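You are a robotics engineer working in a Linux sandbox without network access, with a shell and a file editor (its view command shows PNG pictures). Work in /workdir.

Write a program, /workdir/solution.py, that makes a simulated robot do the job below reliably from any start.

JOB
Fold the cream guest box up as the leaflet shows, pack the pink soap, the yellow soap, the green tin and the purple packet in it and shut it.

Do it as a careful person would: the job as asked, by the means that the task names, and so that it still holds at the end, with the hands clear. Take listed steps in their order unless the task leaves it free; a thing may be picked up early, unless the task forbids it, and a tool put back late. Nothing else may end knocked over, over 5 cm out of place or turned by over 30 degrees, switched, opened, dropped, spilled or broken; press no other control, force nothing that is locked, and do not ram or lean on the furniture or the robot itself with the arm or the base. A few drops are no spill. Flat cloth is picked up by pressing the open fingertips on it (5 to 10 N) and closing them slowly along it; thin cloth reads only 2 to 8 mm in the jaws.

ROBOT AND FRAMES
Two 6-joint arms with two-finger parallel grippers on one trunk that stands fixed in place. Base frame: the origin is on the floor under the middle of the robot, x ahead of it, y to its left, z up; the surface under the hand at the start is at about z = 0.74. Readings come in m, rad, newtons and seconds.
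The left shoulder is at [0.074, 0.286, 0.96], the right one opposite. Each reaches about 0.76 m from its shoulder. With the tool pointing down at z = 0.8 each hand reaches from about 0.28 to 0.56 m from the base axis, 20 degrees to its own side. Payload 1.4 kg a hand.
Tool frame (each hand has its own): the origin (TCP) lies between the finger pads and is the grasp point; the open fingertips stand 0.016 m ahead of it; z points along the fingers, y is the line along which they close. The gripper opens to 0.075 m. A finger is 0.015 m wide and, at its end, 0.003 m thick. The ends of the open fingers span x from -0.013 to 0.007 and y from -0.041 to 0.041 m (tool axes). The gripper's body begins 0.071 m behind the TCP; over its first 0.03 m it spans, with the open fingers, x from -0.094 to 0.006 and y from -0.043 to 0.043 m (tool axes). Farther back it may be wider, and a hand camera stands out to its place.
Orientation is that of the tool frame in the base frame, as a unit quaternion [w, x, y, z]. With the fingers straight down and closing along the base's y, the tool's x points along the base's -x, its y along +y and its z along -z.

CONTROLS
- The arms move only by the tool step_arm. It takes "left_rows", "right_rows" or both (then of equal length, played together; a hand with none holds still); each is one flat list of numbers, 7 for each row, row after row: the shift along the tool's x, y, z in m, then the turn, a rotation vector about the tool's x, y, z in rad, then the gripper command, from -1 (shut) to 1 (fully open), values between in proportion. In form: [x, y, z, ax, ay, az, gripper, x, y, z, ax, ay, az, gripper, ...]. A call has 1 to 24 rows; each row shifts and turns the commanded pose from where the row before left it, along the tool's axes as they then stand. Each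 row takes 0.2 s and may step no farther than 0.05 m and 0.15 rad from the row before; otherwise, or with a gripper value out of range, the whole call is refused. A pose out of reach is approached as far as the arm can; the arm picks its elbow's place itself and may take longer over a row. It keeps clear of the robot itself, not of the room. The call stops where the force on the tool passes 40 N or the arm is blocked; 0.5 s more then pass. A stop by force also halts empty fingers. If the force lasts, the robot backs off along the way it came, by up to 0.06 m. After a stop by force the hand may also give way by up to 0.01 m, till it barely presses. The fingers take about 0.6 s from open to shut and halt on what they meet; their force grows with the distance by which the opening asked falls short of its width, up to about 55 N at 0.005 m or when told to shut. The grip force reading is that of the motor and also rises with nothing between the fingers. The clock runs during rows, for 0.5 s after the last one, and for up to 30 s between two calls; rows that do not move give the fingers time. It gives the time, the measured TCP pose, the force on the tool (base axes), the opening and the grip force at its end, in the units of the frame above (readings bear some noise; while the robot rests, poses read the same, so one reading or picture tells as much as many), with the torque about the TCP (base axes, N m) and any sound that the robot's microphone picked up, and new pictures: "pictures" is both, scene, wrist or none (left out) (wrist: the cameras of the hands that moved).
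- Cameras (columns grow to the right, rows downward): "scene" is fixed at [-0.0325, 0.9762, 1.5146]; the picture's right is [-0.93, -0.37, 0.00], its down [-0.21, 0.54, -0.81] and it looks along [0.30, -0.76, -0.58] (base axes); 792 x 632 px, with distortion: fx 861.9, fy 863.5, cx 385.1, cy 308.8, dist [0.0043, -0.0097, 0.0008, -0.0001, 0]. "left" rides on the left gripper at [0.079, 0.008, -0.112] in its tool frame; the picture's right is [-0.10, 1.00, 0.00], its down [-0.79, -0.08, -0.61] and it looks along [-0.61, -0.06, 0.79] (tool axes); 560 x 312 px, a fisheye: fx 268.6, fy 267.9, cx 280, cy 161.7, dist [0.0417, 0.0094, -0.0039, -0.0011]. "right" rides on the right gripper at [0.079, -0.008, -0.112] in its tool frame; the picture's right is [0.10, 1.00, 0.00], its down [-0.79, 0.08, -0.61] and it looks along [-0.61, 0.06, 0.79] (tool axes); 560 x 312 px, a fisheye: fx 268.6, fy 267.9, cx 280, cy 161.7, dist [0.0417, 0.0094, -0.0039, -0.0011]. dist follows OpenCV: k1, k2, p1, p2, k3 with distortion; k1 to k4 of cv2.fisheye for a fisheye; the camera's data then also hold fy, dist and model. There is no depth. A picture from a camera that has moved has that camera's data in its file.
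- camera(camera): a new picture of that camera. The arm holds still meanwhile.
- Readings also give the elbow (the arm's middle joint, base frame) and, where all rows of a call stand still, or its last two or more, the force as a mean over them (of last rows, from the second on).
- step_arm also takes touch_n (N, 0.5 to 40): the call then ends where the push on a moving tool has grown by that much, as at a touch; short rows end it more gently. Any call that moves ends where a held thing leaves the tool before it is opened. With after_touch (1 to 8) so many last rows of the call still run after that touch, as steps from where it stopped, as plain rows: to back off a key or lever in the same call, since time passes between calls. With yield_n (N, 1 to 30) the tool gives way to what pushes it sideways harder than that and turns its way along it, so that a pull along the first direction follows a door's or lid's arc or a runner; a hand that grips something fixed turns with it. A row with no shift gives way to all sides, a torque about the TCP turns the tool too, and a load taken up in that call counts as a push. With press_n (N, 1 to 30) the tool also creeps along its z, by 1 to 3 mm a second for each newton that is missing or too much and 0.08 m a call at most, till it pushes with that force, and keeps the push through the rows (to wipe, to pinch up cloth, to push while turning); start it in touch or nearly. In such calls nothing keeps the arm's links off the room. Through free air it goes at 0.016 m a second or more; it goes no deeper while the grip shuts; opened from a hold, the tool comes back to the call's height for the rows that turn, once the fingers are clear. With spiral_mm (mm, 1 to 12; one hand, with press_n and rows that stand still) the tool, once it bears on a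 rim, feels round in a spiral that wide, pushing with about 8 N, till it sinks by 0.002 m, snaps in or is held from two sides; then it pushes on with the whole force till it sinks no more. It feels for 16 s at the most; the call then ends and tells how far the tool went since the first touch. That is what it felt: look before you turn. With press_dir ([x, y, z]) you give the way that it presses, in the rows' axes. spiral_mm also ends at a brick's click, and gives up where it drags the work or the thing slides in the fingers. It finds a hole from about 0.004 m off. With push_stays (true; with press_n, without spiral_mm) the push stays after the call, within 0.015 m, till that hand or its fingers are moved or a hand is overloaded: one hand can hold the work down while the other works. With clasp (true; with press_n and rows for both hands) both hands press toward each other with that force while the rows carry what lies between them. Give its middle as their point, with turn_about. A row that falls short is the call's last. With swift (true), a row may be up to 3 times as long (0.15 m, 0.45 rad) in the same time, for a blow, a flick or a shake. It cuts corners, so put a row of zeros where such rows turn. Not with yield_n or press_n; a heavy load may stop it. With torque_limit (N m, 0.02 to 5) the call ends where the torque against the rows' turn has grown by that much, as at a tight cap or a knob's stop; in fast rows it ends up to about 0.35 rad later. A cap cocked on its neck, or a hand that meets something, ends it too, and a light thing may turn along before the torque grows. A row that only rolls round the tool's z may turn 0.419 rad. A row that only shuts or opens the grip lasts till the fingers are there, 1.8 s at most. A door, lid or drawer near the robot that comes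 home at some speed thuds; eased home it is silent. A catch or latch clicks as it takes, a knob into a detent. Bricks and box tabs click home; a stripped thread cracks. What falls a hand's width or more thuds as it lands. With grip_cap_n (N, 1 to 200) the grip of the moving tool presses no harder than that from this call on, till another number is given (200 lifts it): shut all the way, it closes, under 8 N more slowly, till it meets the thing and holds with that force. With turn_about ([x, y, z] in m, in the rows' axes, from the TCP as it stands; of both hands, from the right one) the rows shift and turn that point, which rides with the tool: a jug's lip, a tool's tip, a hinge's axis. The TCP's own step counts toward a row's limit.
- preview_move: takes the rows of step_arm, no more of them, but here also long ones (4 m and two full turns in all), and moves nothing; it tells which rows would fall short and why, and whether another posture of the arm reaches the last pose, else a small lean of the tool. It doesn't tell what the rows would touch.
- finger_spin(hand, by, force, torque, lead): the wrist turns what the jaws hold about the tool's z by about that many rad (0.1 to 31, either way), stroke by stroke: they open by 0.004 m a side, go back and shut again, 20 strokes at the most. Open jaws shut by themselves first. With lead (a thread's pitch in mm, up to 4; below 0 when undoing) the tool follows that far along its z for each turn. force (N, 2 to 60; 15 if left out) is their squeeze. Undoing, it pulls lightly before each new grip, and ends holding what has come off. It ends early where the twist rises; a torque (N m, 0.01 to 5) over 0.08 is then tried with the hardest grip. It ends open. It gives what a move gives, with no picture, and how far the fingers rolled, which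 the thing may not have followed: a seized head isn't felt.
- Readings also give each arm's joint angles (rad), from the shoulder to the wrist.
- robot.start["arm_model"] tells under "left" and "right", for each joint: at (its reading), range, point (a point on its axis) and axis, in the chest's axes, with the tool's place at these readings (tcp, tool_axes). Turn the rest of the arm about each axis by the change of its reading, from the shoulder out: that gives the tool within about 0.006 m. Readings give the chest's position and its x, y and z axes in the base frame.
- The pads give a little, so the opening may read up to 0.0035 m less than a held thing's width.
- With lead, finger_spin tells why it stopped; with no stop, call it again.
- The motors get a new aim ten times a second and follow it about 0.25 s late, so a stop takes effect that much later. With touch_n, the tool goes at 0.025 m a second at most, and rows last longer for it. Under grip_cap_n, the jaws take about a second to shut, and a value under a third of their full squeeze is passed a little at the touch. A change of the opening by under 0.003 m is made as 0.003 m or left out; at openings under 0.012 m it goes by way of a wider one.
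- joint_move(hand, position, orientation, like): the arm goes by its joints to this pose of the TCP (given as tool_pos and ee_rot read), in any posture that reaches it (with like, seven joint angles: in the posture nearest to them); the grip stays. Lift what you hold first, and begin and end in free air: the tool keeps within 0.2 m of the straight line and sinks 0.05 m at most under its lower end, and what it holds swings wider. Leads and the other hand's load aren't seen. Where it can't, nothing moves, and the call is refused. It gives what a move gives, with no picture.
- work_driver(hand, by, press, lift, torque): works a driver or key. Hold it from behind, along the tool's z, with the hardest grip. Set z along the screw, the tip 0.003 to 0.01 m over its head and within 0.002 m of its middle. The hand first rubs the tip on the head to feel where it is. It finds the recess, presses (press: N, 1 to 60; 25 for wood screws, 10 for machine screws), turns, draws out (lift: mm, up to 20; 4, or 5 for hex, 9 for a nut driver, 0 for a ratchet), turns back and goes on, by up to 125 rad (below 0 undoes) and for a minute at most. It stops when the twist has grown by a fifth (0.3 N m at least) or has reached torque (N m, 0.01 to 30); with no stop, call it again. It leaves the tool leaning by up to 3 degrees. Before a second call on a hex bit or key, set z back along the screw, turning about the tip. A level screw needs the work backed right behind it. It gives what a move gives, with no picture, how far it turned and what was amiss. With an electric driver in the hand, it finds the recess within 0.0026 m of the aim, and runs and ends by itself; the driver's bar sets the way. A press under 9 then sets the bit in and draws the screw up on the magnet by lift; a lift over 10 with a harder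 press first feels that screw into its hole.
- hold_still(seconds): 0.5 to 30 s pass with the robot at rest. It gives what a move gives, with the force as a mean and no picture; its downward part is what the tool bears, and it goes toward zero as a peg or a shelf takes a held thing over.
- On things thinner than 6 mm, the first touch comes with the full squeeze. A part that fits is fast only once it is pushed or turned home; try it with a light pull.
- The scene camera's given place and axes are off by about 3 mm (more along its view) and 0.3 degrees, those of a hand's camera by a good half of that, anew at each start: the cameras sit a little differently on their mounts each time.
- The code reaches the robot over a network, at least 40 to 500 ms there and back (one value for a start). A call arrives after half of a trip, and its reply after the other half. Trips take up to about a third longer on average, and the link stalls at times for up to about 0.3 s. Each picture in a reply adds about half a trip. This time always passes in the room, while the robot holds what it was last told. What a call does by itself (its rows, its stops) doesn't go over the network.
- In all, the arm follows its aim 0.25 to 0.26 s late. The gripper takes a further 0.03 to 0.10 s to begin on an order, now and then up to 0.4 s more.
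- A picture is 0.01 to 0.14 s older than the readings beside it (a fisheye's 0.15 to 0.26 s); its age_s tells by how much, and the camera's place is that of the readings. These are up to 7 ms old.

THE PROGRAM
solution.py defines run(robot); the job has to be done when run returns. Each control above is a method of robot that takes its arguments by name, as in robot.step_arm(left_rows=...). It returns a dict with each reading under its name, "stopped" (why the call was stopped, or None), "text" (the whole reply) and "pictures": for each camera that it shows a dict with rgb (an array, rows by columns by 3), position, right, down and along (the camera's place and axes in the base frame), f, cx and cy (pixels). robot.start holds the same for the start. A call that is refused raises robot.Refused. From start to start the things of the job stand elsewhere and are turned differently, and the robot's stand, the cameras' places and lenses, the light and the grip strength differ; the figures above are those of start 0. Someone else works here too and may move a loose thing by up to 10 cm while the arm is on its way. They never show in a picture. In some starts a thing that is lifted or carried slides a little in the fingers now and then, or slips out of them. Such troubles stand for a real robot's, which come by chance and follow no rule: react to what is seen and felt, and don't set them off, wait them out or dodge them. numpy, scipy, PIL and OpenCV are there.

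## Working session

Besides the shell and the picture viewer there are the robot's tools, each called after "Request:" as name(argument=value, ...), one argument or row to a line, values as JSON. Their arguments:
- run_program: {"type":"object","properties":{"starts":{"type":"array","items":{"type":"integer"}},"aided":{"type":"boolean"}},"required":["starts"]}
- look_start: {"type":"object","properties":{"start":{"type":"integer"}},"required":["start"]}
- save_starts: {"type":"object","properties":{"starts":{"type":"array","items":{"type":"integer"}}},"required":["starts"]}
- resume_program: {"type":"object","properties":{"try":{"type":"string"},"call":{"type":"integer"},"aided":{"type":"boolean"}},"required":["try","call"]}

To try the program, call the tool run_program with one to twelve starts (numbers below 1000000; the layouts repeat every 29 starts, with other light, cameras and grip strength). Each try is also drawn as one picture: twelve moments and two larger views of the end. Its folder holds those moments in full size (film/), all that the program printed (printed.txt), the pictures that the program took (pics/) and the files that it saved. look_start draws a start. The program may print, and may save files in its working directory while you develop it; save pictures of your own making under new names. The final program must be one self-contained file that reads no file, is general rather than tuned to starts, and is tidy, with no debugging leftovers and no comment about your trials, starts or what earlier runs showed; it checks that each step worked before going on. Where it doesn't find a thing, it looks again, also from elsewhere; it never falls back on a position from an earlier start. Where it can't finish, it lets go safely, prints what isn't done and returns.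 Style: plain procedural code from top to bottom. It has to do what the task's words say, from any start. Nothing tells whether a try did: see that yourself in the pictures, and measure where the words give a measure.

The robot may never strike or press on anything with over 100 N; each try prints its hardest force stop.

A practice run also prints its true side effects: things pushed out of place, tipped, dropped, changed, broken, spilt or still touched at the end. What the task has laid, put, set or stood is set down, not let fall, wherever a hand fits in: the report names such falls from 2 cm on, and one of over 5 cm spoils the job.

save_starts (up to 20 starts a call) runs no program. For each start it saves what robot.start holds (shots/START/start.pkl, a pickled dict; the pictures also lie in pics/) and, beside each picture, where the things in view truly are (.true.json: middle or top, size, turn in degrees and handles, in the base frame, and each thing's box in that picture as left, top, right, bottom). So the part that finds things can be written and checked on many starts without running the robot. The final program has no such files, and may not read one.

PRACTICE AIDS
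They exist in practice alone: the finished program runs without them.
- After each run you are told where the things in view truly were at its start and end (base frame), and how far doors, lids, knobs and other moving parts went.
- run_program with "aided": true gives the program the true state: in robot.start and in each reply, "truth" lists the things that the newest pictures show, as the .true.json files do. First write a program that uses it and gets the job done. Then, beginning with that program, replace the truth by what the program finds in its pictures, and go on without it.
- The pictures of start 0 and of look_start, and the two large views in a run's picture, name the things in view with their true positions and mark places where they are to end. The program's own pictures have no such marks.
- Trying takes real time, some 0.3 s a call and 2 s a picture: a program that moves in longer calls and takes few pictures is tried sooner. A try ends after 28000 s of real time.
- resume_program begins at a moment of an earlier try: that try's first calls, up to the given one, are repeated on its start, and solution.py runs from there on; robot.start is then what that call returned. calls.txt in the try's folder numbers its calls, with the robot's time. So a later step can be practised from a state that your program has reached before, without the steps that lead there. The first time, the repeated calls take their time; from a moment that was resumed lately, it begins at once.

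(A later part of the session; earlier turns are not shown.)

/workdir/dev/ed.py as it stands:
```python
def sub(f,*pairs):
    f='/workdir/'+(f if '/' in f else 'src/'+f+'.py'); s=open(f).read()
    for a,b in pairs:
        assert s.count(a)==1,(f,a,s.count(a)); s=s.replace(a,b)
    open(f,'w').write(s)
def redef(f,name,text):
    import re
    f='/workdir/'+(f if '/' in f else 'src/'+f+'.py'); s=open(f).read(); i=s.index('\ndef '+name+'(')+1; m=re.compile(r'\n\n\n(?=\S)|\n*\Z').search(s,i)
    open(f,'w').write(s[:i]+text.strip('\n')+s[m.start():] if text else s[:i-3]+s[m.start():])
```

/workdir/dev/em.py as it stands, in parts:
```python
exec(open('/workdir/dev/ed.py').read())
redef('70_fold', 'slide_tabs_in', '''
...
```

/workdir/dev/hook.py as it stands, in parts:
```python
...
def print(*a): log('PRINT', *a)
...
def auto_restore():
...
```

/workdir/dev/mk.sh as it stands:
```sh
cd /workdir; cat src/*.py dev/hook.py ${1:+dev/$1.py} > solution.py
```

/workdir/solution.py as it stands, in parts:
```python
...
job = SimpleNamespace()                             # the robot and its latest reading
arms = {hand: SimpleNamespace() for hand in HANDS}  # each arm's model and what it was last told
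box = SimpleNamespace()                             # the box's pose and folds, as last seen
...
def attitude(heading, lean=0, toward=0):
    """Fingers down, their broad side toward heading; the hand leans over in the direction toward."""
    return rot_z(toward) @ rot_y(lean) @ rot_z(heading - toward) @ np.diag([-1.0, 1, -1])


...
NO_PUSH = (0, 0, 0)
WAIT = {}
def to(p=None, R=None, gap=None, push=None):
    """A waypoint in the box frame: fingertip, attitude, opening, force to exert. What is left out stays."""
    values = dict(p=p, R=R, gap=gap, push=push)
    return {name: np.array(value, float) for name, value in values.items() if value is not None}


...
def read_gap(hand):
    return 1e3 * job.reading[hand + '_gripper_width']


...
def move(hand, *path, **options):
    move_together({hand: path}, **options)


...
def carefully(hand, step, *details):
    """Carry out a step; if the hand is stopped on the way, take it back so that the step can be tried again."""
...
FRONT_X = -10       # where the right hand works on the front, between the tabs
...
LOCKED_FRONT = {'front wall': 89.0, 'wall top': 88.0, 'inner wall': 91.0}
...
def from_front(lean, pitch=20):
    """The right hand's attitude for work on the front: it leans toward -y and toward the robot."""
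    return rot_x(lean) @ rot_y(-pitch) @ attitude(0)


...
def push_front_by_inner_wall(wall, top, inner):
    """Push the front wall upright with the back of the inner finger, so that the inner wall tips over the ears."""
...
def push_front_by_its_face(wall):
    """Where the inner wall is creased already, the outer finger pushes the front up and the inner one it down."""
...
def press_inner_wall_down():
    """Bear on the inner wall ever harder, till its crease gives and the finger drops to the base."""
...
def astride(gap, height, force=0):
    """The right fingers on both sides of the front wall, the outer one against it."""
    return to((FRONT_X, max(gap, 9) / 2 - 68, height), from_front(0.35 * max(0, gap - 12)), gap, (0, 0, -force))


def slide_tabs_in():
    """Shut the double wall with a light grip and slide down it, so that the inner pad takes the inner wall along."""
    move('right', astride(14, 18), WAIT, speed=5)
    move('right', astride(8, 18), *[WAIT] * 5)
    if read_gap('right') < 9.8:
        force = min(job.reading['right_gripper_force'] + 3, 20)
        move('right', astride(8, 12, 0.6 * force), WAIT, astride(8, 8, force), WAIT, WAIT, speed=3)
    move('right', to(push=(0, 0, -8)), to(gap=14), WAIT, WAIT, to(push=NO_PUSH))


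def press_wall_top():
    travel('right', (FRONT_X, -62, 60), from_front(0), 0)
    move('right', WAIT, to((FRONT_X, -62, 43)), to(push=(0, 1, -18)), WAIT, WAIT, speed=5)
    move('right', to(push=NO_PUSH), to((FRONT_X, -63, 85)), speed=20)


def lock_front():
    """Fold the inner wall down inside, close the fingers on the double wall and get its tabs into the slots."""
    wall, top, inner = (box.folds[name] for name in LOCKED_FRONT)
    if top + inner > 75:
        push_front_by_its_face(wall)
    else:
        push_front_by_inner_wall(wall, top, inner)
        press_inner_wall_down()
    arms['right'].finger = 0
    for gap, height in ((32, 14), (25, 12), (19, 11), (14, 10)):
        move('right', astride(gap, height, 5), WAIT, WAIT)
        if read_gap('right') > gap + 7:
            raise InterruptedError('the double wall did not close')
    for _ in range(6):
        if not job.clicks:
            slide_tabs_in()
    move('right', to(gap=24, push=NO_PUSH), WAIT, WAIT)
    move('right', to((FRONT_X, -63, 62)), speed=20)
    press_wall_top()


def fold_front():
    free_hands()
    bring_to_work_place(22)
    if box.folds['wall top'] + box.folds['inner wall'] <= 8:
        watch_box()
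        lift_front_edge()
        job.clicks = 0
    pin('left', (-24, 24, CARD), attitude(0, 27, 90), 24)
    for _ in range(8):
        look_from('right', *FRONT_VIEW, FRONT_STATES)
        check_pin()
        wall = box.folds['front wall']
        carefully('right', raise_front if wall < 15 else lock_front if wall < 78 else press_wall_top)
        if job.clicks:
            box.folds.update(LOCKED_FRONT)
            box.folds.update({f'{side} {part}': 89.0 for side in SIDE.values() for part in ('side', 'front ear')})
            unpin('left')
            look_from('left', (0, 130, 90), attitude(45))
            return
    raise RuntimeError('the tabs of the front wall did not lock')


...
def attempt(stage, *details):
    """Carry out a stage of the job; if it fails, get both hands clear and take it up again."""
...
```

```bash
cd /workdir && export OMP_NUM_THREADS=1 OPENBLAS_NUM_THREADS=1 && python3 - <<'E'
exec(open('dev/ed.py').read())
redef('70_fold','slide_tabs_in','''
def slide_tabs_in(gap, opening):
    """Shut the double wall with a light grip and slide down it, so that the inner pad takes the inner wall along."""
    move('right', astride(arms['right'].gap, 18), WAIT, speed=5)
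    move('right', astride(gap, 18), *[WAIT] * 5)
    force = job.reading['right_gripper_force'] + 3
    if read_gap('right') < 9.8 and force < 31:
        move('right', astride(gap, 12, 0.6 * force), WAIT, astride(gap, 8, force), WAIT, WAIT, speed=3)
    move('right', to(push=(0, 0, -8)), to(gap=opening), WAIT, WAIT, to(push=NO_PUSH))


def close_double_wall():
    """The fingertips stay off the base. How hard they grip depends on the opening that they shut from."""
    for gap, height in ((21, 16), (17.5, 15), (14, 14)):
        move('right', astride(gap, height, 2.5), WAIT, WAIT)
        if read_gap('right') > gap + 9:
            raise InterruptedError('the double wall did not close')
    for gap, opening in ((8, 14), (8, 17), (8, 12.2), (8.7, 17), (8, 12.2), (8.7, 14)):
        if not job.clicks:
            slide_tabs_in(gap, opening)
''')
redef('70_fold','lock_front','''
def lock_front():
    """Fold the inner wall down inside, close the fingers on the double wall and get its tabs into the slots."""
    wall, top, inner = (box.folds[name] for name in LOCKED_FRONT)
    if top + inner > 75:
        push_front_by_its_face(wall)
    else:
        push_front_by_inner_wall(wall, top, inner)
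        press_inner_wall_down()
        move('right', to((FRONT_X, -48, 16), from_front(4), 28, (0, -3, -3)), WAIT)
    arms['right'].finger = 0
    try:
        close_double_wall()
    except InterruptedError as reason:
        print(f'close_double_wall was stopped: {reason}')
    move('right', to(gap=max(24, read_gap('right') + 4), push=NO_PUSH), WAIT, WAIT)
    move('right', to((FRONT_X, -63, 62)), speed=20)
    press_wall_top()
''')
sub('70_fold',("attitude(0, 27, 90), 24)","attitude(0, 27, 90), 22)"))
E
cat > dev/x9.py <<'E'
def fold_back_wall(): raise ValueError('practice ends here')
def main():
    name = auto_restore()
    if name == 'lock_front':
        carefully('right', lock_front)
        return
    attempt(fold_front)
E
cat src/*.py > solution.py && python3 dev/lint.py; sh dev/mk.sh x9; python3 -c "import ast;ast.parse(open('solution.py').read())"
```

```text
lines 2349 long []
unused set()
suspect []
```

Request:
run_program(
  starts=[257,255,236,178,180,184,187,189,217,227],
  aided=true,
)

```text
start 257: the program ran to its end; ended at 777 s after 454 calls; force stops 0; side effects: none; picture: runs/096_start257/film.png
truly, at the start (base frame, m): cream guest box middle [0.477, 0.159, 0.741], turned -62.0 degrees; pink soap middle [0.549, -0.231, 0.756], turned 69.0 degrees; cream guest box inside top [0.479, 0.16, 0.743], turned -62.0 degrees; yellow soap middle [0.58, -0.152, 0.756], turned 69.0 degrees; green tin middle [0.478, -0.203, 0.755], turned 69.0 degrees; purple packet middle [0.509, -0.125, 0.756], turned 69.0 degrees; cream guest box inner wall middle [0.361, 0.096, 0.741], turned to 0.0 degrees (shut 90.0, open 0.0); cream guest box left front ear middle [0.35, 0.21, 0.741], turned to -0.0 degrees (shut 90.0,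 open 0.0); cream guest box wall top middle [0.381, 0.107, 0.741], turned to -0.0 degrees (shut 90.0, open 0.0); cream guest box front wall middle [0.401, 0.118, 0.741], turned to -0.0 degrees (shut 90.0, open 0.0); cream guest box left side middle [0.427, 0.252, 0.741], turned to 0.0 degrees (shut 90.0, open 0.0); cream guest box right front ear middle [0.451, 0.024, 0.741], turned to -0.0 degrees (shut 90.0, open 0.0); muddy handkerchief middle [0.147, -0.632, 0.761], its own corners [[0.267, -0.552, 0.761], [0.074, -0.512, 0.761], [0.033, -0.707, 0.761], [0.226, -0.747, 0.761]], 100% lying open; cream guest box right side middle [0.528, 0.065, 0.741], turned to 0.0 degrees (shut 90.0, open 0.0); cream guest box left back ear middle [0.502, 0.292, 0.741], turned to 0.0 degrees (shut 90.0, open 0.0); cream guest box back wall middle [0.553, 0.2, 0.741], turned to -0.0 degrees (shut 90.0, open 0.0)
truly, at the end (base frame, m): cream guest box middle [0.379, 0.143, 0.741], turned 0.0 degrees; pink soap middle [0.549, -0.231, 0.756], turned 69.0 degrees; cream guest box inside top [0.379, 0.145, 0.743], turned 0.0 degrees; yellow soap middle [0.58, -0.152, 0.756], turned 69.0 degrees; green tin middle [0.478, -0.203, 0.755], turned 69.0 degrees; purple packet middle [0.509, -0.125, 0.756], turned 69.0 degrees; cream guest box lid flap middle [0.377, 0.387, 0.742], turned to 0.0 degrees (shut 90.0, open 0.0); cream guest box left lid wing middle [0.281, 0.312, 0.742], turned to 0.0 degrees (shut 90.0, open 0.0); cream guest box lid middle [0.378, 0.31, 0.742], turned to -0.0 degrees (shut 90.0, open 0.0); cream guest box left back ear middle [0.314, 0.207, 0.761], turned to 86.6 degrees (shut 90.0, open 0.0); cream guest box right lid wing middle [0.474, 0.313, 0.742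], turned to 0.1 degrees (shut 90.0, open 0.0); cream guest box back wall middle [0.378, 0.229, 0.742], turned to 0.0 degrees (shut 90.0, open 0.0); cherry wood tray middle [0.529, -0.178, 0.746], turned 69.0 degrees; cream guest box right back ear middle [0.443, 0.209, 0.761], turned to 84.8 degrees (shut 90.0, open 0.0); cream guest box left side middle [0.292, 0.143, 0.761], turned to 88.9 degrees (shut 90.0, open 0.0); cream guest box right side middle [0.465, 0.143, 0.761], turned to 89.5 degrees (shut 90.0, open 0.0)
truly, parts that move: cream guest box inner wall turns from 90 (shut) to 0 (open) degrees: 0 at the start, -5.1 to 110.8 on the way, 90.1 at the end; cream guest box left front ear turns from 90 (shut) to 0 (open) degrees: -0 at the start, -14.6 to 147 on the way, 89.5 at the end; cream guest box wall top turns from 90 (shut) to 0 (open) degrees: -0 at the start, -0.1 to 98.3 on the way, 88.8 at the end; cream guest box front wall turns from 90 (shut) to 0 (open) degrees: -0 at the start, -2.3 to 90.7 on the way, 89.2 at the end; cream guest box left side turns from 90 (shut) to 0 (open) degrees: 0 at the start, 0 to 143.1 on the way, 88.9 at the end; cream guest box right front ear turns from 90 (shut) to 0 (open) degrees: -0 at the start, -27.8 to 147.2 on the way, 89.5 at the end; cream guest box right side turns from 90 (shut) to 0 (open) degrees: 0 at the start, 0 to 148 on the way, 89.5 at the end; cream guest box left back ear turns from 90 (shut) to 0 (open) degrees: 0 at the start, -14.9 to 145.7 on the way, 86.6 at the end

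start 255: the program ran to its end; ended at 713 s after 394 calls; force stops 0; side effects: none; picture: runs/096_start255/film.png
truly, at the start (base frame, m): cream guest box middle [0.406, 0.219, 0.741], turned -28.0 degrees; pink soap middle [0.348, -0.244, 0.756], turned 89.0 degrees; cream guest box inside top [0.407, 0.221, 0.743], turned -28.0 degrees; yellow soap middle [0.349, -0.16, 0.756], turned 89.0 degrees; green tin middle [0.272, -0.243, 0.755], turned 89.0 degrees; purple packet middle [0.273, -0.159, 0.756], turned 89.0 degrees; cream guest box inner wall middle [0.344, 0.103, 0.741], turned to 0.0 degrees (shut 90.0, open 0.0); cream guest box wall top middle [0.355, 0.123, 0.741], turned to -0.0 degrees (shut 90.0, open 0.0); cherry wood tray middle [0.31, -0.201, 0.746], turned 89.0 degrees; cream guest box front wall middle [0.365, 0.143, 0.741], turned to -0.0 degrees (shut 90.0, open 0.0); cream guest box left front ear middle [0.271, 0.192, 0.741], turned to -0.0 degrees (shut 90.0, open 0.0); cream guest box left side middle [0.312, 0.269, 0.741], turned to 0.0 degrees (shut 90.0, open 0.0); cream guest box right front ear middle [0.458, 0.092, 0.741], turned to -0.0 degrees (shut 90.0, open 0.0); cream guest box right side middle [0.5, 0.169, 0.741], turned to 0.0 degrees (shut 90.0, open 0.0); cream guest box back wall middle [0.446, 0.295, 0.741], turned to -0.0 degrees (shut 90.0, open 0.0); cream guest box left back ear middle [0.353, 0.344, 0.741], turned to 0.0 degrees (shut 90.0, open 0.0)
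truly, at the end (base frame, m): cream guest box middle [0.372, 0.141, 0.742], turned 0.0 degrees; pink soap middle [0.348, -0.244, 0.756], turned 89.0 degrees; cream guest box inside top [0.372, 0.143, 0.743], turned 0.0 degrees; yellow soap middle [0.349, -0.16, 0.756], turned 89.0 degrees; green tin middle [0.272, -0.243, 0.755], turned 89.0 degrees; purple packet middle [0.273, -0.159, 0.756], turned 89.0 degrees; cherry wood tray middle [0.31, -0.201, 0.746], turned 89.0 degrees; cream guest box lid flap middle [0.372, 0.385, 0.741], turned to 0.0 degrees (shut 90.0, open 0.0); cream guest box left lid wing middle [0.276, 0.31, 0.742], turned to 0.0 degrees (shut 90.0, open 0.0); cream guest box lid middle [0.372, 0.308, 0.742], turned to -0.0 degrees (shut 90.0, open 0.0); cream guest box left back ear middle [0.308, 0.205, 0.761], turned to 87.1 degrees (shut 90.0, open 0.0); cream guest box right lid wing middle [0.469, 0.311, 0.742], turned to 0.2 degrees (shut 90.0, open 0.0); cream guest box back wall middle [0.372, 0.227, 0.742], turned to -0.0 degrees (shut 90.0, open 0.0); cream guest box right back ear middle [0.437, 0.205, 0.761], turned to 87.2 degrees (shut 90.0, open 0.0); cream guest box left side middle [0.285, 0.141, 0.761], turned to 88.7 degrees (shut 90.0, open 0.0); cream guest box right side middle [0.459, 0.141, 0.761], turned to 88.7 degrees (shut 90.0, open 0.0)
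truly, parts that move: cream guest box inner wall turns from 90 (shut) to 0 (open) degrees: 0 at the start, -5 to 110.2 on the way, 93 at the end; cream guest box wall top turns from 90 (shut) to 0 (open) degrees: -0 at the start, -0.1 to 97.6 on the way, 85.9 at the end; cream guest box front wall turns from 90 (shut) to 0 (open) degrees: -0 at the start, -1.7 to 90.6 on the way, 89.2 at the end; cream guest box left front ear turns from 90 (shut) to 0 (open) degrees: -0 at the start, -12.9 to 146.2 on the way, 89.5 at the end; cream guest box left side turns from 90 (shut) to 0 (open) degrees: 0 at the start, 0 to 142.3 on the way, 88.7 at the end; cream guest box right front ear turns from 90 (shut) to 0 (open) degrees: -0 at the start, -23 to 146.5 on the way, 89.5 at the end; cream guest box right side turns from 90 (shut) to 0 (open) degrees: 0 at the start, 0 to 146.1 on the way, 88.7 at the end; cream guest box back wall turns from 90 (shut) to 0 (open) degrees: -0 at the start, -0.2 to 0.4 on the way, -0 at the end

start 236: the program ran to its end; ended at 762 s after 419 calls; force stops 0; side effects: none; picture: runs/096_start236/film.png
truly, at the start (base frame, m): cream guest box middle [0.478, 0.199, 0.741], turned -18.0 degrees; pink soap middle [0.398, -0.18, 0.756], turned 12.0 degrees; cream guest box inside top [0.479, 0.201, 0.743], turned -18.0 degrees; yellow soap middle [0.48, -0.163, 0.756], turned 12.0 degrees; green tin middle [0.383, -0.105, 0.755], turned 12.0 degrees; purple packet middle [0.465, -0.088, 0.756], turned 12.0 degrees; cherry wood tray middle [0.432, -0.134, 0.746], turned 12.0 degrees; cream guest box left front ear middle [0.351, 0.148, 0.741], turned to -0.0 degrees (shut 90.0, open 0.0); cream guest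 box left side middle [0.377, 0.232, 0.741], turned to 0.0 degrees (shut 90.0, open 0.0); cream guest box wall top middle [0.445, 0.095, 0.741], turned to -0.0 degrees (shut 90.0, open 0.0); cream guest box inner wall middle [0.438, 0.074, 0.741], turned to 0.0 degrees (shut 90.0, open 0.0); cream guest box front wall middle [0.452, 0.117, 0.741], turned to -0.0 degrees (shut 90.0, open 0.0); cream guest box left back ear middle [0.404, 0.313, 0.741], turned to 0.0 degrees (shut 90.0, open 0.0); cream guest box back wall middle [0.505, 0.281, 0.741], turned to -0.0 degrees (shut 90.0, open 0.0); cream guest box right front ear middle [0.552, 0.083, 0.741], turned to -0.0 degrees (shut 90.0, open 0.0); cream guest box right side middle [0.58, 0.166, 0.741], turned to 0.0 degrees (shut 90.0, open 0.0)
truly, at the end (base frame, m): cream guest box middle [0.377, 0.153, 0.741], turned 1.0 degrees; pink soap middle [0.398, -0.18, 0.756], turned 12.0 degrees; cream guest box inside top [0.377, 0.154, 0.743], turned 1.0 degrees; yellow soap middle [0.48, -0.163, 0.756], turned 12.0 degrees; green tin middle [0.383, -0.105, 0.755], turned 12.0 degrees; purple packet middle [0.465, -0.088, 0.756], turned 12.0 degrees; cream guest box lid flap middle [0.373, 0.396, 0.742], turned to 0.1 degrees (shut 90.0, open 0.0); cream guest box left lid wing middle [0.278, 0.321, 0.742], turned to 0.0 degrees (shut 90.0, open 0.0); cream guest box lid middle [0.374, 0.32, 0.742], turned to -0.0 degrees (shut 90.0, open 0.0); cherry wood tray middle [0.432, -0.134, 0.746], turned 12.0 degrees; cream guest box left back ear middle [0.311, 0.216, 0.761], turned to 86.7 degrees (shut 90.0, open 0.0); cream guest box right lid wing middle [0.47, 0.324, 0.742], turned to 0.3 degrees (shut 90.0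, open 0.0); cream guest box back wall middle [0.375, 0.239, 0.742], turned to 0.0 degrees (shut 90.0, open 0.0); cream guest box right back ear middle [0.44, 0.218, 0.761], turned to 87.2 degrees (shut 90.0, open 0.0); cream guest box left side middle [0.29, 0.151, 0.761], turned to 88.8 degrees (shut 90.0, open 0.0); cream guest box right side middle [0.464, 0.154, 0.761], turned to 88.8 degrees (shut 90.0, open 0.0)
truly, parts that move: cream guest box left front ear turns from 90 (shut) to 0 (open) degrees: -0 at the start, -23.7 to 146.7 on the way, 89.5 at the end; cream guest box left side turns from 90 (shut) to 0 (open) degrees: 0 at the start, 0 to 146.4 on the way, 88.8 at the end; cream guest box wall top turns from 90 (shut) to 0 (open) degrees: -0 at the start, -0.3 to 98.6 on the way, 87.8 at the end; cream guest box inner wall turns from 90 (shut) to 0 (open) degrees: 0 at the start, -5 to 101.3 on the way, 91.1 at the end; cream guest box front wall turns from 90 (shut) to 0 (open) degrees: -0 at the start, -1.8 to 89.5 on the way, 89.2 at the end; cream guest box left back ear turns from 90 (shut) to 0 (open) degrees: 0 at the start, -24.2 to 146.7 on the way, 86.7 at the end; cream guest box back wall turns from 90 (shut) to 0 (open) degrees: -0 at the start, -0.2 to 0.4 on the way, 0 at the end; cream guest box right front ear turns from 90 (shut) to 0 (open) degrees: -0 at the start, -27.8 to 146.4 on the way, 89.5 at the end

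start 178: the program ran to its end; ended at 723 s after 377 calls; force stops 0; side effects: none; picture: runs/096_start178/film.png
truly, at the start (base frame, m): cream guest box middle [0.478, 0.199, 0.741], turned -18.0 degrees; pink soap middle [0.398, -0.18, 0.756], turned 12.0 degrees; cream guest box inside top [0.479, 0.201, 0.743], turned -18.0 degrees; yellow soap middle [0.48, -0.163, 0.756], turned 12.0 degrees; green tin middle [0.383, -0.105, 0.755], turned 12.0 degrees; purple packet middle [0.465, -0.088, 0.756], turned 12.0 degrees; cream guest box left front ear middle [0.351, 0.148, 0.741], turned to -0.0 degrees (shut 90.0, open 0.0); cream guest box left side middle [0.377, 0.232, 0.741], turned to 0.0 degrees (shut 90.0, open 0.0); damp guest towel middle [0.502, -0.622, 0.775], its own corners [[0.593, -0.591, 0.763], [0.494, -0.536, 0.763], [0.344, -0.714, 0.763], [0.599, -0.728, 0.764]], 49% lying open; cream guest box front wall middle [0.452, 0.117, 0.741], turned to -0.0 degrees (shut 90.0, open 0.0); cream guest box left back ear middle [0.404, 0.313, 0.741], turned to 0.0 degrees (shut 90.0, open 0.0); cream guest box wall top middle [0.445, 0.095, 0.741], turned to -0.0 degrees (shut 90.0, open 0.0); muddy handkerchief middle [0.147, -0.582, 0.761], its own corners [[0.267, -0.502, 0.761], [0.074, -0.462, 0.761], [0.033, -0.657, 0.761], [0.226, -0.697, 0.761]], 100% lying open; cream guest box inner wall middle [0.438, 0.074, 0.741], turned to 0.0 degrees (shut 90.0, open 0.0); cream guest box back wall middle [0.505, 0.281, 0.741], turned to -0.0 degrees (shut 90.0, open 0.0); cream guest box left lid wing middle [0.439, 0.39, 0.741], turned to 0.0 degrees (shut 90.0, open 0.0)
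truly, at the end (base frame, m): cream guest box middle [0.388, 0.145, 0.742], turned 1.0 degrees; pink soap middle [0.398, -0.18, 0.756], turned 12.0 degrees; cream guest box inside top [0.388, 0.146, 0.743], turned 1.0 degrees; yellow soap middle [0.48, -0.163, 0.756], turned 12.0 degrees; green tin middle [0.383, -0.105, 0.755], turned 12.0 degrees; purple packet middle [0.465, -0.088, 0.756], turned 12.0 degrees; cream guest box lid flap middle [0.385, 0.388, 0.741], turned to -0.0 degrees (shut 90.0, open 0.0); cream guest box left lid wing middle [0.289, 0.313, 0.742], turned to 0.0 degrees (shut 90.0, open 0.0); cream guest box lid middle [0.386, 0.312, 0.742], turned to 0.0 degrees (shut 90.0, open 0.0); cherry wood tray middle [0.432, -0.134, 0.746], turned 12.0 degrees; cream guest box left back ear middle [0.322, 0.208, 0.761], turned to 87.3 degrees (shut 90.0, open 0.0); cream guest box back wall middle [0.387, 0.231, 0.742], turned to -0.0 degrees (shut 90.0, open 0.0); cream guest box right lid wing middle [0.482, 0.316, 0.742], turned to 0.2 degrees (shut 90.0, open 0.0); cream guest box right back ear middle [0.452, 0.21, 0.761], turned to 87.4 degrees (shut 90.0, open 0.0); cream guest box left side middle [0.301, 0.143, 0.761], turned to 88.8 degrees (shut 90.0, open 0.0); cream guest box right side middle [0.475, 0.146, 0.761], turned to 88.8 degrees (shut 90.0, open 0.0)
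truly, parts that move: cream guest box left front ear turns from 90 (shut) to 0 (open) degrees: -0 at the start, -12.1 to 146.7 on the way, 89.5 at the end; cream guest box left side turns from 90 (shut) to 0 (open) degrees: 0 at the start, 0 to 141.9 on the way, 88.8 at the end; cream guest box front wall turns from 90 (shut) to 0 (open) degrees: -0 at the start, -1.9 to 90.3 on the way, 89.2 at the end; cream guest box left back ear turns from 90 (shut) to 0 (open) degrees: 0 at the start, -12.4 to 146.6 on the way, 87.3 at the end; cream guest box wall top turns from 90 (shut) to 0 (open) degrees: -0 at the start, -0.1 to 98.4 on the way, 86.7 at the end; cream guest box inner wall turns from 90 (shut) to 0 (open) degrees: 0 at the start, -2.8 to 110.2 on the way, 92.2 at the end; cream guest box back wall turns from 90 (shut) to 0 (open) degrees: -0 at the start, -0.3 to 0.7 on the way, -0 at the end; cream guest box left lid wing turns from 90 (shut) to 0 (open) degrees: 0 at the start, 0 to 0 on the way, 0 at the end

start 180: the program ran to its end; ended at 794 s after 417 calls; force stops 0; side effects: none; picture: runs/096_start180/film.png
truly, at the start (base frame, m): cream guest box middle [0.41, 0.105, 0.741], turned 7.0 degrees; pink soap middle [0.299, -0.165, 0.756], turned -81.0 degrees; cream guest box inside top [0.409, 0.107, 0.743], turned 7.0 degrees; yellow soap middle [0.313, -0.248, 0.756], turned -81.0 degrees; green tin middle [0.374, -0.153, 0.755], turned -81.0 degrees; purple packet middle [0.388, -0.236, 0.756], turned -81.0 degrees; cream guest box left side middle [0.304, 0.093, 0.741], turned to 0.0 degrees (shut 90.0, open 0.0); cream guest box left front ear middle [0.315, 0.006, 0.741], turned to -0.0 degrees (shut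 90.0, open 0.0); cherry wood tray middle [0.343, -0.2, 0.746], turned -81.0 degrees; cream guest box left back ear middle [0.294, 0.178, 0.741], turned to 0.0 degrees (shut 90.0, open 0.0); cream guest box front wall middle [0.42, 0.02, 0.741], turned to -0.0 degrees (shut 90.0, open 0.0); cream guest box wall top middle [0.422, -0.003, 0.741], turned to -0.0 degrees (shut 90.0, open 0.0); cream guest box inner wall middle [0.425, -0.025, 0.741], turned to 0.0 degrees (shut 90.0, open 0.0); cream guest box back wall middle [0.399, 0.191, 0.741], turned to -0.0 degrees (shut 90.0, open 0.0); cream guest box left lid wing middle [0.294, 0.262, 0.741], turned to 0.0 degrees (shut 90.0, open 0.0); cream guest box lid middle [0.39, 0.271, 0.741], turned to 0.0 degrees (shut 90.0, open 0.0)
truly, at the end (base frame, m): cream guest box middle [0.368, 0.152, 0.741], turned 0.0 degrees; pink soap middle [0.299, -0.165, 0.756], turned -81.0 degrees; cream guest box inside top [0.368, 0.154, 0.743], turned 0.0 degrees; yellow soap middle [0.313, -0.248, 0.756], turned -81.0 degrees; green tin middle [0.374, -0.153, 0.755], turned -81.0 degrees; purple packet middle [0.388, -0.236, 0.756], turned -81.0 degrees; cherry wood tray middle [0.343, -0.2, 0.746], turned -81.0 degrees; cream guest box lid flap middle [0.368, 0.396, 0.741], turned to 0.0 degrees (shut 90.0, open 0.0); cream guest box left lid wing middle [0.272, 0.322, 0.742], turned to 0.0 degrees (shut 90.0, open 0.0); cream guest box lid middle [0.368, 0.32, 0.742], turned to -0.0 degrees (shut 90.0, open 0.0); cream guest box left back ear middle [0.304, 0.217, 0.761], turned to 86.9 degrees (shut 90.0, open 0.0); cream guest box right lid wing middle [0.464, 0.322, 0.742], turned to 0.1 degrees (shut 90.0, open 0.0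); cream guest box back wall middle [0.368, 0.239, 0.742], turned to 0.0 degrees (shut 90.0, open 0.0); cream guest box right back ear middle [0.433, 0.217, 0.761], turned to 87.2 degrees (shut 90.0, open 0.0); cream guest box left side middle [0.281, 0.152, 0.761], turned to 88.7 degrees (shut 90.0, open 0.0); cream guest box right side middle [0.455, 0.152, 0.761], turned to 88.7 degrees (shut 90.0, open 0.0)
truly, parts that move: cream guest box left side turns from 90 (shut) to 0 (open) degrees: 0 at the start, 0 to 142.5 on the way, 88.7 at the end; cream guest box left front ear turns from 90 (shut) to 0 (open) degrees: -0 at the start, -13.4 to 146.7 on the way, 89.5 at the end; cream guest box left back ear turns from 90 (shut) to 0 (open) degrees: 0 at the start, -13.7 to 146.2 on the way, 86.9 at the end; cream guest box front wall turns from 90 (shut) to 0 (open) degrees: -0 at the start, -1.8 to 89.9 on the way, 89.2 at the end; cream guest box wall top turns from 90 (shut) to 0 (open) degrees: -0 at the start, -0.1 to 97.7 on the way, 86.3 at the end; cream guest box inner wall turns from 90 (shut) to 0 (open) degrees: 0 at the start, -4.1 to 109.8 on the way, 92.6 at the end; cream guest box back wall turns from 90 (shut) to 0 (open) degrees: -0 at the start, -0.2 to 0.9 on the way, 0 at the end; cream guest box left lid wing turns from 90 (shut) to 0 (open) degrees: 0 at the start, 0 to 0 on the way, 0 at the end

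start 184: the program ran to its end; ended at 661 s after 403 calls; force stops 0; side effects: none; picture: runs/096_start184/film.png
truly, at the start (base frame, m): cream guest box middle [0.47, 0.163, 0.741], turned -173.0 degrees; pink soap middle [0.329, -0.213, 0.756], turned -16.0 degrees; cream guest box inside top [0.47, 0.161, 0.743], turned -173.0 degrees; yellow soap middle [0.409, -0.237, 0.756], turned -16.0 degrees; green tin middle [0.35, -0.14, 0.755], turned -16.0 degrees; purple packet middle [0.43, -0.164, 0.756], turned -16.0 degrees; cherry wood tray middle [0.38, -0.189, 0.746], turned -16.0 degrees; cream guest box right side middle [0.364, 0.15, 0.741], turned to 0.0 degrees (shut 90.0, open 0.0); cream guest box right back ear middle [0.375, 0.065, 0.741], turned to 0.0 degrees (shut 90.0, open 0.0); cream guest box right front ear middle [0.354, 0.237, 0.741], turned to -0.0 degrees (shut 90.0, open 0.0); cream guest box right lid wing middle [0.395, -0.018, 0.741], turned to 0.0 degrees (shut 90.0, open 0.0); cream guest box lid flap middle [0.499, -0.079, 0.741], turned to 0.0 degrees (shut 90.0, open 0.0); cream guest box back wall middle [0.48, 0.077, 0.741], turned to -0.0 degrees (shut 90.0, open 0.0); cream guest box front wall middle [0.459, 0.248, 0.741], turned to -0.0 degrees (shut 90.0, open 0.0); cream guest box lid middle [0.49, -0.003, 0.741], turned to 0.0 degrees (shut 90.0, open 0.0); cream guest box wall top middle [0.456, 0.271, 0.741], turned to -0.0 degrees (shut 90.0, open 0.0)
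truly, at the end (base frame, m): cream guest box middle [0.367, 0.154, 0.741], turned -2.0 degrees; pink soap middle [0.329, -0.213, 0.756], turned -16.0 degrees; cream guest box inside top [0.367, 0.156, 0.743], turned -2.0 degrees; yellow soap middle [0.409, -0.237, 0.756], turned -16.0 degrees; green tin middle [0.35, -0.14, 0.755], turned -16.0 degrees; purple packet middle [0.43, -0.164, 0.756], turned -16.0 degrees; cream guest box lid flap middle [0.375, 0.398, 0.742], turned to 0.0 degrees (shut 90.0, open 0.0); cherry wood tray middle [0.38, -0.189, 0.746], turned -16.0 degrees; cream guest box left lid wing middle [0.276, 0.327, 0.742], turned to 0.3 degrees (shut 90.0, open 0.0); cream guest box lid middle [0.373, 0.321, 0.742], turned to -0.1 degrees (shut 90.0, open 0.0); cream guest box left back ear middle [0.305, 0.22, 0.761], turned to 86.9 degrees (shut 90.0, open 0.0); cream guest box back wall middle [0.37, 0.24, 0.742], turned to 0.0 degrees (shut 90.0, open 0.0); cream guest box right lid wing middle [0.469, 0.321, 0.742], turned to 0.1 degrees (shut 90.0, open 0.0); cream guest box right back ear middle [0.434, 0.216, 0.761], turned to 86.5 degrees (shut 90.0, open 0.0); cream guest box left side middle [0.28, 0.157, 0.761], turned to 88.7 degrees (shut 90.0, open 0.0); cream guest box right side middle [0.454, 0.151, 0.761], turned to 88.7 degrees (shut 90.0, open 0.0)
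truly, parts that move: cream guest box right side turns from 90 (shut) to 0 (open) degrees: 0 at the start, 0 to 146.9 on the way, 88.7 at the end; cream guest box right back ear turns from 90 (shut) to 0 (open) degrees: 0 at the start, -25.9 to 146.4 on the way, 86.5 at the end; cream guest box right front ear turns from 90 (shut) to 0 (open) degrees: -0 at the start, -25.4 to 146.6 on the way, 89.5 at the end; cream guest box right lid wing turns from 90 (shut) to 0 (open) degrees: 0 at the start, 0 to 0.1 on the way, 0.1 at the end; cream guest box lid flap turns from 90 (shut) to 0 (open) degrees: 0 at the start, 0 to 0 on the way, 0 at the end; cream guest box back wall turns from 90 (shut) to 0 (open) degrees: -0 at the start, -0.3 to 0.7 on the way, 0 at the end; cream guest box front wall turns from 90 (shut) to 0 (open) degrees: -0 at the start, -2.3 to 90.7 on the way, 89.2 at the end; cream guest box lid turns from 90 (shut) to 0 (open) degrees: 0 at the start, -0.1 to 0.2 on the way, -0.1 at the end

start 187: the program ran to its end; ended at 612 s after 359 calls; force stops 0; side effects: none; picture: runs/096_start187/film.png
truly, at the start (base frame, m): cream guest box middle [0.391, 0.182, 0.741], turned -30.0 degrees; pink soap middle [0.397, -0.226, 0.756], turned 19.0 degrees; cream guest box inside top [0.391, 0.184, 0.743], turned -30.0 degrees; yellow soap middle [0.476, -0.199, 0.756], turned 19.0 degrees; green tin middle [0.372, -0.154, 0.755], turned 19.0 degrees; purple packet middle [0.451, -0.127, 0.756], turned 19.0 degrees; cherry wood tray middle [0.424, -0.177, 0.746], turned 19.0 degrees; cream guest box left front ear middle [0.255, 0.16, 0.741], turned to -0.0 degrees (shut 90.0, open 0.0); cream guest box inner wall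 middle [0.324, 0.069, 0.741], turned to 0.0 degrees (shut 90.0, open 0.0); cream guest box wall top middle [0.335, 0.088, 0.741], turned to -0.0 degrees (shut 90.0, open 0.0); cream guest box front wall middle [0.347, 0.108, 0.741], turned to -0.0 degrees (shut 90.0, open 0.0); cream guest box left side middle [0.299, 0.236, 0.741], turned to 0.0 degrees (shut 90.0, open 0.0); cream guest box right front ear middle [0.438, 0.053, 0.741], turned to -0.0 degrees (shut 90.0, open 0.0); cream guest box left back ear middle [0.342, 0.31, 0.741], turned to 0.0 degrees (shut 90.0, open 0.0); cream guest box right side middle [0.482, 0.129, 0.741], turned to 0.0 degrees (shut 90.0, open 0.0); cream guest box back wall middle [0.434, 0.257, 0.741], turned to -0.0 degrees (shut 90.0, open 0.0)
truly, at the end (base frame, m): cream guest box middle [0.375, 0.139, 0.741], turned 1.0 degrees; pink soap middle [0.397, -0.226, 0.756], turned 19.0 degrees; cream guest box inside top [0.375, 0.141, 0.743], turned 1.0 degrees; yellow soap middle [0.476, -0.199, 0.756], turned 19.0 degrees; green tin middle [0.372, -0.154, 0.755], turned 19.0 degrees; purple packet middle [0.451, -0.127, 0.756], turned 19.0 degrees; cream guest box lid flap middle [0.372, 0.383, 0.742], turned to 0.0 degrees (shut 90.0, open 0.0); cream guest box left lid wing middle [0.276, 0.307, 0.742], turned to 0.0 degrees (shut 90.0, open 0.0); cream guest box lid middle [0.373, 0.306, 0.742], turned to -0.1 degrees (shut 90.0, open 0.0); cherry wood tray middle [0.424, -0.177, 0.746], turned 19.0 degrees; cream guest box left back ear middle [0.31, 0.202, 0.761], turned to 87.4 degrees (shut 90.0, open 0.0); cream guest box right lid wing middle [0.469, 0.31, 0.742], turned to 0.2 degrees (shut 90.0, open 0.0);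 cream guest box back wall middle [0.374, 0.225, 0.742], turned to 0.1 degrees (shut 90.0, open 0.0); cream guest box right back ear middle [0.439, 0.204, 0.761], turned to 87.1 degrees (shut 90.0, open 0.0); cream guest box left side middle [0.288, 0.138, 0.761], turned to 88.3 degrees (shut 90.0, open 0.0); cream guest box right side middle [0.462, 0.14, 0.761], turned to 88.3 degrees (shut 90.0, open 0.0)
truly, parts that move: cream guest box left front ear turns from 90 (shut) to 0 (open) degrees: -0 at the start, -16.9 to 146.6 on the way, 89.5 at the end; cream guest box inner wall turns from 90 (shut) to 0 (open) degrees: 0 at the start, -4.5 to 110.4 on the way, 97.2 at the end; cream guest box wall top turns from 90 (shut) to 0 (open) degrees: -0 at the start, -0.1 to 97.9 on the way, 81.6 at the end; cream guest box front wall turns from 90 (shut) to 0 (open) degrees: -0 at the start, -1.7 to 89.9 on the way, 89.3 at the end; cream guest box left side turns from 90 (shut) to 0 (open) degrees: 0 at the start, 0 to 143.7 on the way, 88.3 at the end; cream guest box right front ear turns from 90 (shut) to 0 (open) degrees: -0 at the start, -18.2 to 146.8 on the way, 89.5 at the end; cream guest box left back ear turns from 90 (shut) to 0 (open) degrees: 0 at the start, -17.3 to 146.9 on the way, 87.4 at the end; cream guest box right side turns from 90 (shut) to 0 (open) degrees: 0 at the start, 0 to 144.3 on the way, 88.3 at the end

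start 189: the program ran to its end; ended at 737 s after 384 calls; force stops 0; side effects: none; picture: runs/096_start189/film.png
truly, at the start (base frame, m): cream guest box middle [0.442, 0.07, 0.741], turned 33.0 degrees; pink soap middle [0.506, -0.255, 0.756], turned 87.0 degrees; cream guest box inside top [0.441, 0.071, 0.743], turned 33.0 degrees; yellow soap middle [0.51, -0.171, 0.756], turned 87.0 degrees; green tin middle [0.43, -0.251, 0.755], turned 87.0 degrees; purple packet middle [0.434, -0.167, 0.756], turned 87.0 degrees; cherry wood tray middle [0.47, -0.211, 0.746], turned 87.0 degrees; cream guest box left back ear middle [0.307, 0.085, 0.741], turned to 0.0 degrees (shut 90.0, open 0.0); cream guest box left side middle [0.352, 0.012, 0.741], turned to 0.0 degrees (shut 90.0, open 0.0); cream guest box left lid wing middle [0.269, 0.161, 0.741], turned to 0.0 degrees (shut 90.0, open 0.0); cream guest box left front ear middle [0.399, -0.061, 0.741], turned to -0.0 degrees (shut 90.0, open 0.0); cream guest box back wall middle [0.395, 0.142, 0.741], turned to -0.0 degrees (shut 90.0, open 0.0); cream guest box lid middle [0.352, 0.211, 0.741], turned to 0.0 degrees (shut 90.0, open 0.0); cream guest box front wall middle [0.488, -0.003, 0.741], turned to -0.0 degrees (shut 90.0, open 0.0); cream guest box wall top middle [0.5, -0.023, 0.741], turned to -0.0 degrees (shut 90.0, open 0.0); cream guest box inner wall middle [0.513, -0.041, 0.741], turned to 0.0 degrees (shut 90.0, open 0.0)
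truly, at the end (base frame, m): cream guest box middle [0.371, 0.15, 0.741], turned 1.0 degrees; pink soap middle [0.506, -0.255, 0.756], turned 87.0 degrees; cream guest box inside top [0.371, 0.151, 0.743], turned 1.0 degrees; yellow soap middle [0.51, -0.171, 0.756], turned 87.0 degrees; green tin middle [0.43, -0.251, 0.755], turned 87.0 degrees; purple packet middle [0.434, -0.167, 0.756], turned 87.0 degrees; cream guest box lid flap middle [0.365, 0.394, 0.742], turned to 0.0 degrees (shut 90.0, open 0.0); cream guest box left lid wing middle [0.271, 0.317, 0.742], turned to 0.0 degrees (shut 90.0, open 0.0); cream guest box lid middle [0.367, 0.317, 0.742], turned to -0.0 degrees (shut 90.0, open 0.0); cherry wood tray middle [0.47, -0.211, 0.746], turned 87.0 degrees; cream guest box left back ear middle [0.305, 0.213, 0.761], turned to 85.1 degrees (shut 90.0, open 0.0); cream guest box right lid wing middle [0.464, 0.322, 0.742], turned to 0.1 degrees (shut 90.0, open 0.0); cream guest box back wall middle [0.369, 0.236, 0.742], turned to 0.0 degrees (shut 90.0, open 0.0); cream guest box right back ear middle [0.434, 0.216, 0.761], turned to 86.0 degrees (shut 90.0, open 0.0); cream guest box left side middle [0.284, 0.148, 0.761], turned to 88.7 degrees (shut 90.0, open 0.0); cream guest box right side middle [0.458, 0.152, 0.761], turned to 88.7 degrees (shut 90.0, open 0.0)
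truly, parts that move: cream guest box left back ear turns from 90 (shut) to 0 (open) degrees: 0 at the start, -13.3 to 146.9 on the way, 85.1 at the end; cream guest box left side turns from 90 (shut) to 0 (open) degrees: 0 at the start, 0 to 142.3 on the way, 88.7 at the end; cream guest box left lid wing turns from 90 (shut) to 0 (open) degrees: 0 at the start, 0 to 0 on the way, 0 at the end; cream guest box left front ear turns from 90 (shut) to 0 (open) degrees: -0 at the start, -12.9 to 146.8 on the way, 89.5 at the end; cream guest box back wall turns from 90 (shut) to 0 (open) degrees: -0 at the start, -0.2 to 0.5 on the way, 0 at the end; cream guest box lid turns from 90 (shut) to 0 (open) degrees: 0 at the start, 0 to 0.3 on the way, -0 at the end; cream guest box front wall turns from 90 (shut) to 0 (open) degrees: -0 at the start, -1.5 to 90.6 on the way, 89.2 at the end; cream guest box wall top turns from 90 (shut) to 0 (open) degrees: -0 at the start, -0.1 to 98.2 on the way, 85.9 at the end

start 217: the program ran to its end; ended at 621 s after 380 calls; force stops 0; side effects: none; picture: runs/096_start217/film.png
truly, at the start (base frame, m): cream guest box middle [0.366, 0.147, 0.741], turned 31.0 degrees; pink soap middle [0.307, -0.222, 0.756], turned 52.0 degrees; cream guest box inside top [0.365, 0.148, 0.743], turned 31.0 degrees; yellow soap middle [0.359, -0.156, 0.756], turned 52.0 degrees; green tin middle [0.248, -0.175, 0.755], turned 52.0 degrees; purple packet middle [0.3, -0.109, 0.756], turned 52.0 degrees; cherry wood tray middle [0.303, -0.166, 0.746], turned 52.0 degrees; cream guest box left side middle [0.275, 0.092, 0.741], turned to 0.0 degrees (shut 90.0, open 0.0); cream guest box left front ear middle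 [0.321, 0.017, 0.741], turned to -0.0 degrees (shut 90.0, open 0.0); cream guest box left back ear middle [0.231, 0.165, 0.741], turned to 0.0 degrees (shut 90.0, open 0.0); cream guest box front wall middle [0.411, 0.073, 0.741], turned to -0.0 degrees (shut 90.0, open 0.0); cream guest box back wall middle [0.322, 0.221, 0.741], turned to -0.0 degrees (shut 90.0, open 0.0); cream guest box wall top middle [0.423, 0.053, 0.741], turned to -0.0 degrees (shut 90.0, open 0.0); cream guest box inner wall middle [0.434, 0.034, 0.741], turned to 0.0 degrees (shut 90.0, open 0.0); cream guest box left lid wing middle [0.196, 0.242, 0.741], turned to 0.0 degrees (shut 90.0, open 0.0); cream guest box lid middle [0.28, 0.29, 0.741], turned to 0.0 degrees (shut 90.0, open 0.0)
truly, at the end (base frame, m): cream guest box middle [0.387, 0.154, 0.741], turned 0.0 degrees; pink soap middle [0.307, -0.222, 0.756], turned 52.0 degrees; cream guest box inside top [0.387, 0.156, 0.743], turned 0.0 degrees; yellow soap middle [0.359, -0.156, 0.756], turned 52.0 degrees; green tin middle [0.248, -0.175, 0.755], turned 52.0 degrees; purple packet middle [0.3, -0.109, 0.756], turned 52.0 degrees; cherry wood tray middle [0.303, -0.166, 0.746], turned 52.0 degrees; cream guest box lid flap middle [0.388, 0.398, 0.742], turned to 0.0 degrees (shut 90.0, open 0.0); cream guest box left lid wing middle [0.291, 0.325, 0.742], turned to 0.0 degrees (shut 90.0, open 0.0); cream guest box lid middle [0.388, 0.322, 0.741], turned to -0.0 degrees (shut 90.0, open 0.0); cream guest box left back ear middle [0.322, 0.22, 0.761], turned to 85.0 degrees (shut 90.0, open 0.0); cream guest box back wall middle [0.387, 0.241, 0.741], turned to 0.0 degrees (shut 90.0, open 0.0); cream guest box right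 lid wing middle [0.484, 0.323, 0.742], turned to 0.3 degrees (shut 90.0, open 0.0); cream guest box right back ear middle [0.452, 0.218, 0.761], turned to 86.6 degrees (shut 90.0, open 0.0); cream guest box left side middle [0.3, 0.155, 0.761], turned to 88.6 degrees (shut 90.0, open 0.0); cream guest box right side middle [0.474, 0.154, 0.761], turned to 88.6 degrees (shut 90.0, open 0.0)
truly, parts that move: cream guest box left side turns from 90 (shut) to 0 (open) degrees: 0 at the start, 0 to 139.4 on the way, 88.6 at the end; cream guest box left front ear turns from 90 (shut) to 0 (open) degrees: -0 at the start, -6.7 to 146.6 on the way, 89.5 at the end; cream guest box left back ear turns from 90 (shut) to 0 (open) degrees: 0 at the start, -7 to 146.3 on the way, 85 at the end; cream guest box front wall turns from 90 (shut) to 0 (open) degrees: -0 at the start, -3 to 90.6 on the way, 89.2 at the end; cream guest box back wall turns from 90 (shut) to 0 (open) degrees: -0 at the start, -0.2 to 1.2 on the way, 0 at the end; cream guest box wall top turns from 90 (shut) to 0 (open) degrees: -0 at the start, -0.1 to 98 on the way, 85.6 at the end; cream guest box inner wall turns from 90 (shut) to 0 (open) degrees: 0 at the start, -0.1 to 110.4 on the way, 93.3 at the end; cream guest box left lid wing turns from 90 (shut) to 0 (open) degrees: 0 at the start, 0 to 0 on the way, 0 at the end

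start 227: the program ran to its end; ended at 736 s after 377 calls; force stops 0; side effects: none; picture: runs/096_start227/film.png
truly, at the start (base frame, m): cream guest box middle [0.401, 0.2, 0.741], turned 27.0 degrees; pink soap middle [0.499, -0.138, 0.756], turned 137.0 degrees; cream guest box inside top [0.4, 0.202, 0.743], turned 27.0 degrees; yellow soap middle [0.437, -0.08, 0.756], turned 137.0 degrees; green tin middle [0.447, -0.193, 0.755], turned 137.0 degrees; purple packet middle [0.385, -0.136, 0.756], turned 137.0 degrees; cream guest box left side middle [0.306, 0.152, 0.741], turned to 0.0 degrees (shut 90.0, open 0.0); cream guest box left front ear middle [0.347, 0.074, 0.741], turned to -0.0 degrees (shut 90.0, open 0.0); cream guest box left back ear middle [0.268, 0.228, 0.741], turned to 0.0 degrees (shut 90.0, open 0.0); cream guest box front wall middle [0.44, 0.124, 0.741], turned to -0.0 degrees (shut 90.0, open 0.0); cream guest box wall top middle [0.451, 0.103, 0.741], turned to -0.0 degrees (shut 90.0, open 0.0); cream guest box inner wall middle [0.461, 0.083, 0.741], turned to 0.0 degrees (shut 90.0, open 0.0); cream guest box back wall middle [0.361, 0.277, 0.741], turned to -0.0 degrees (shut 90.0, open 0.0); cherry wood tray middle [0.442, -0.137, 0.746], turned 137.0 degrees; cream guest box left lid wing middle [0.237, 0.307, 0.741], turned to 0.0 degrees (shut 90.0, open 0.0); cream guest box right side middle [0.495, 0.249, 0.741], turned to 0.0 degrees (shut 90.0, open 0.0)
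truly, at the end (base frame, m): cream guest box middle [0.37, 0.169, 0.741], turned 2.0 degrees; pink soap middle [0.499, -0.138, 0.756], turned 137.0 degrees; cream guest box inside top [0.37, 0.171, 0.743], turned 2.0 degrees; yellow soap middle [0.437, -0.08, 0.756], turned 137.0 degrees; green tin middle [0.447, -0.193, 0.755], turned 137.0 degrees; purple packet middle [0.385, -0.136, 0.756], turned 137.0 degrees; cream guest box lid flap middle [0.361, 0.413, 0.742], turned to -0.0 degrees (shut 90.0, open 0.0); cream guest box left lid wing middle [0.268, 0.335, 0.742], turned to 0.0 degrees (shut 90.0, open 0.0); cream guest box lid middle [0.364, 0.336, 0.742], turned to -0.0 degrees (shut 90.0, open 0.0); cream guest box left back ear middle [0.303, 0.231, 0.761], turned to 86.8 degrees (shut 90.0, open 0.0); cream guest box back wall middle [0.367, 0.255, 0.742], turned to 0.0 degrees (shut 90.0, open 0.0); cherry wood tray middle [0.442, -0.137, 0.746], turned 137.0 degrees; cream guest box right lid wing middle [0.46, 0.342, 0.742], turned to 0.1 degrees (shut 90.0, open 0.0); cream guest box right back ear middle [0.432, 0.236, 0.761], turned to 87.1 degrees (shut 90.0, open 0.0); cream guest box left side middle [0.283, 0.166, 0.761], turned to 88.8 degrees (shut 90.0, open 0.0); cream guest box right side middle [0.456, 0.172, 0.761], turned to 90.2 degrees (shut 90.0, open 0.0)
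truly, parts that move: cream guest box left side turns from 90 (shut) to 0 (open) degrees: 0 at the start, 0 to 140.2 on the way, 88.8 at the end; cream guest box left front ear turns from 90 (shut) to 0 (open) degrees: -0 at the start, -8.5 to 146.9 on the way, 89.5 at the end; cream guest box left back ear turns from 90 (shut) to 0 (open) degrees: 0 at the start, -8.8 to 146.4 on the way, 86.8 at the end; cream guest box front wall turns from 90 (shut) to 0 (open) degrees: -0 at the start, -2.5 to 90.7 on the way, 89.2 at the end; cream guest box wall top turns from 90 (shut) to 0 (open) degrees: -0 at the start, -0.1 to 98.8 on the way, 87.7 at the end; cream guest box inner wall turns from 90 (shut) to 0 (open) degrees: 0 at the start, -3.6 to 108.6 on the way, 91.3 at the end; cream guest box back wall turns from 90 (shut) to 0 (open) degrees: -0 at the start, -0.2 to 0.6 on the way, 0 at the end; cream guest box left lid wing turns from 90 (shut) to 0 (open) degrees: 0 at the start, 0 to 0 on the way, 0 at the end
```

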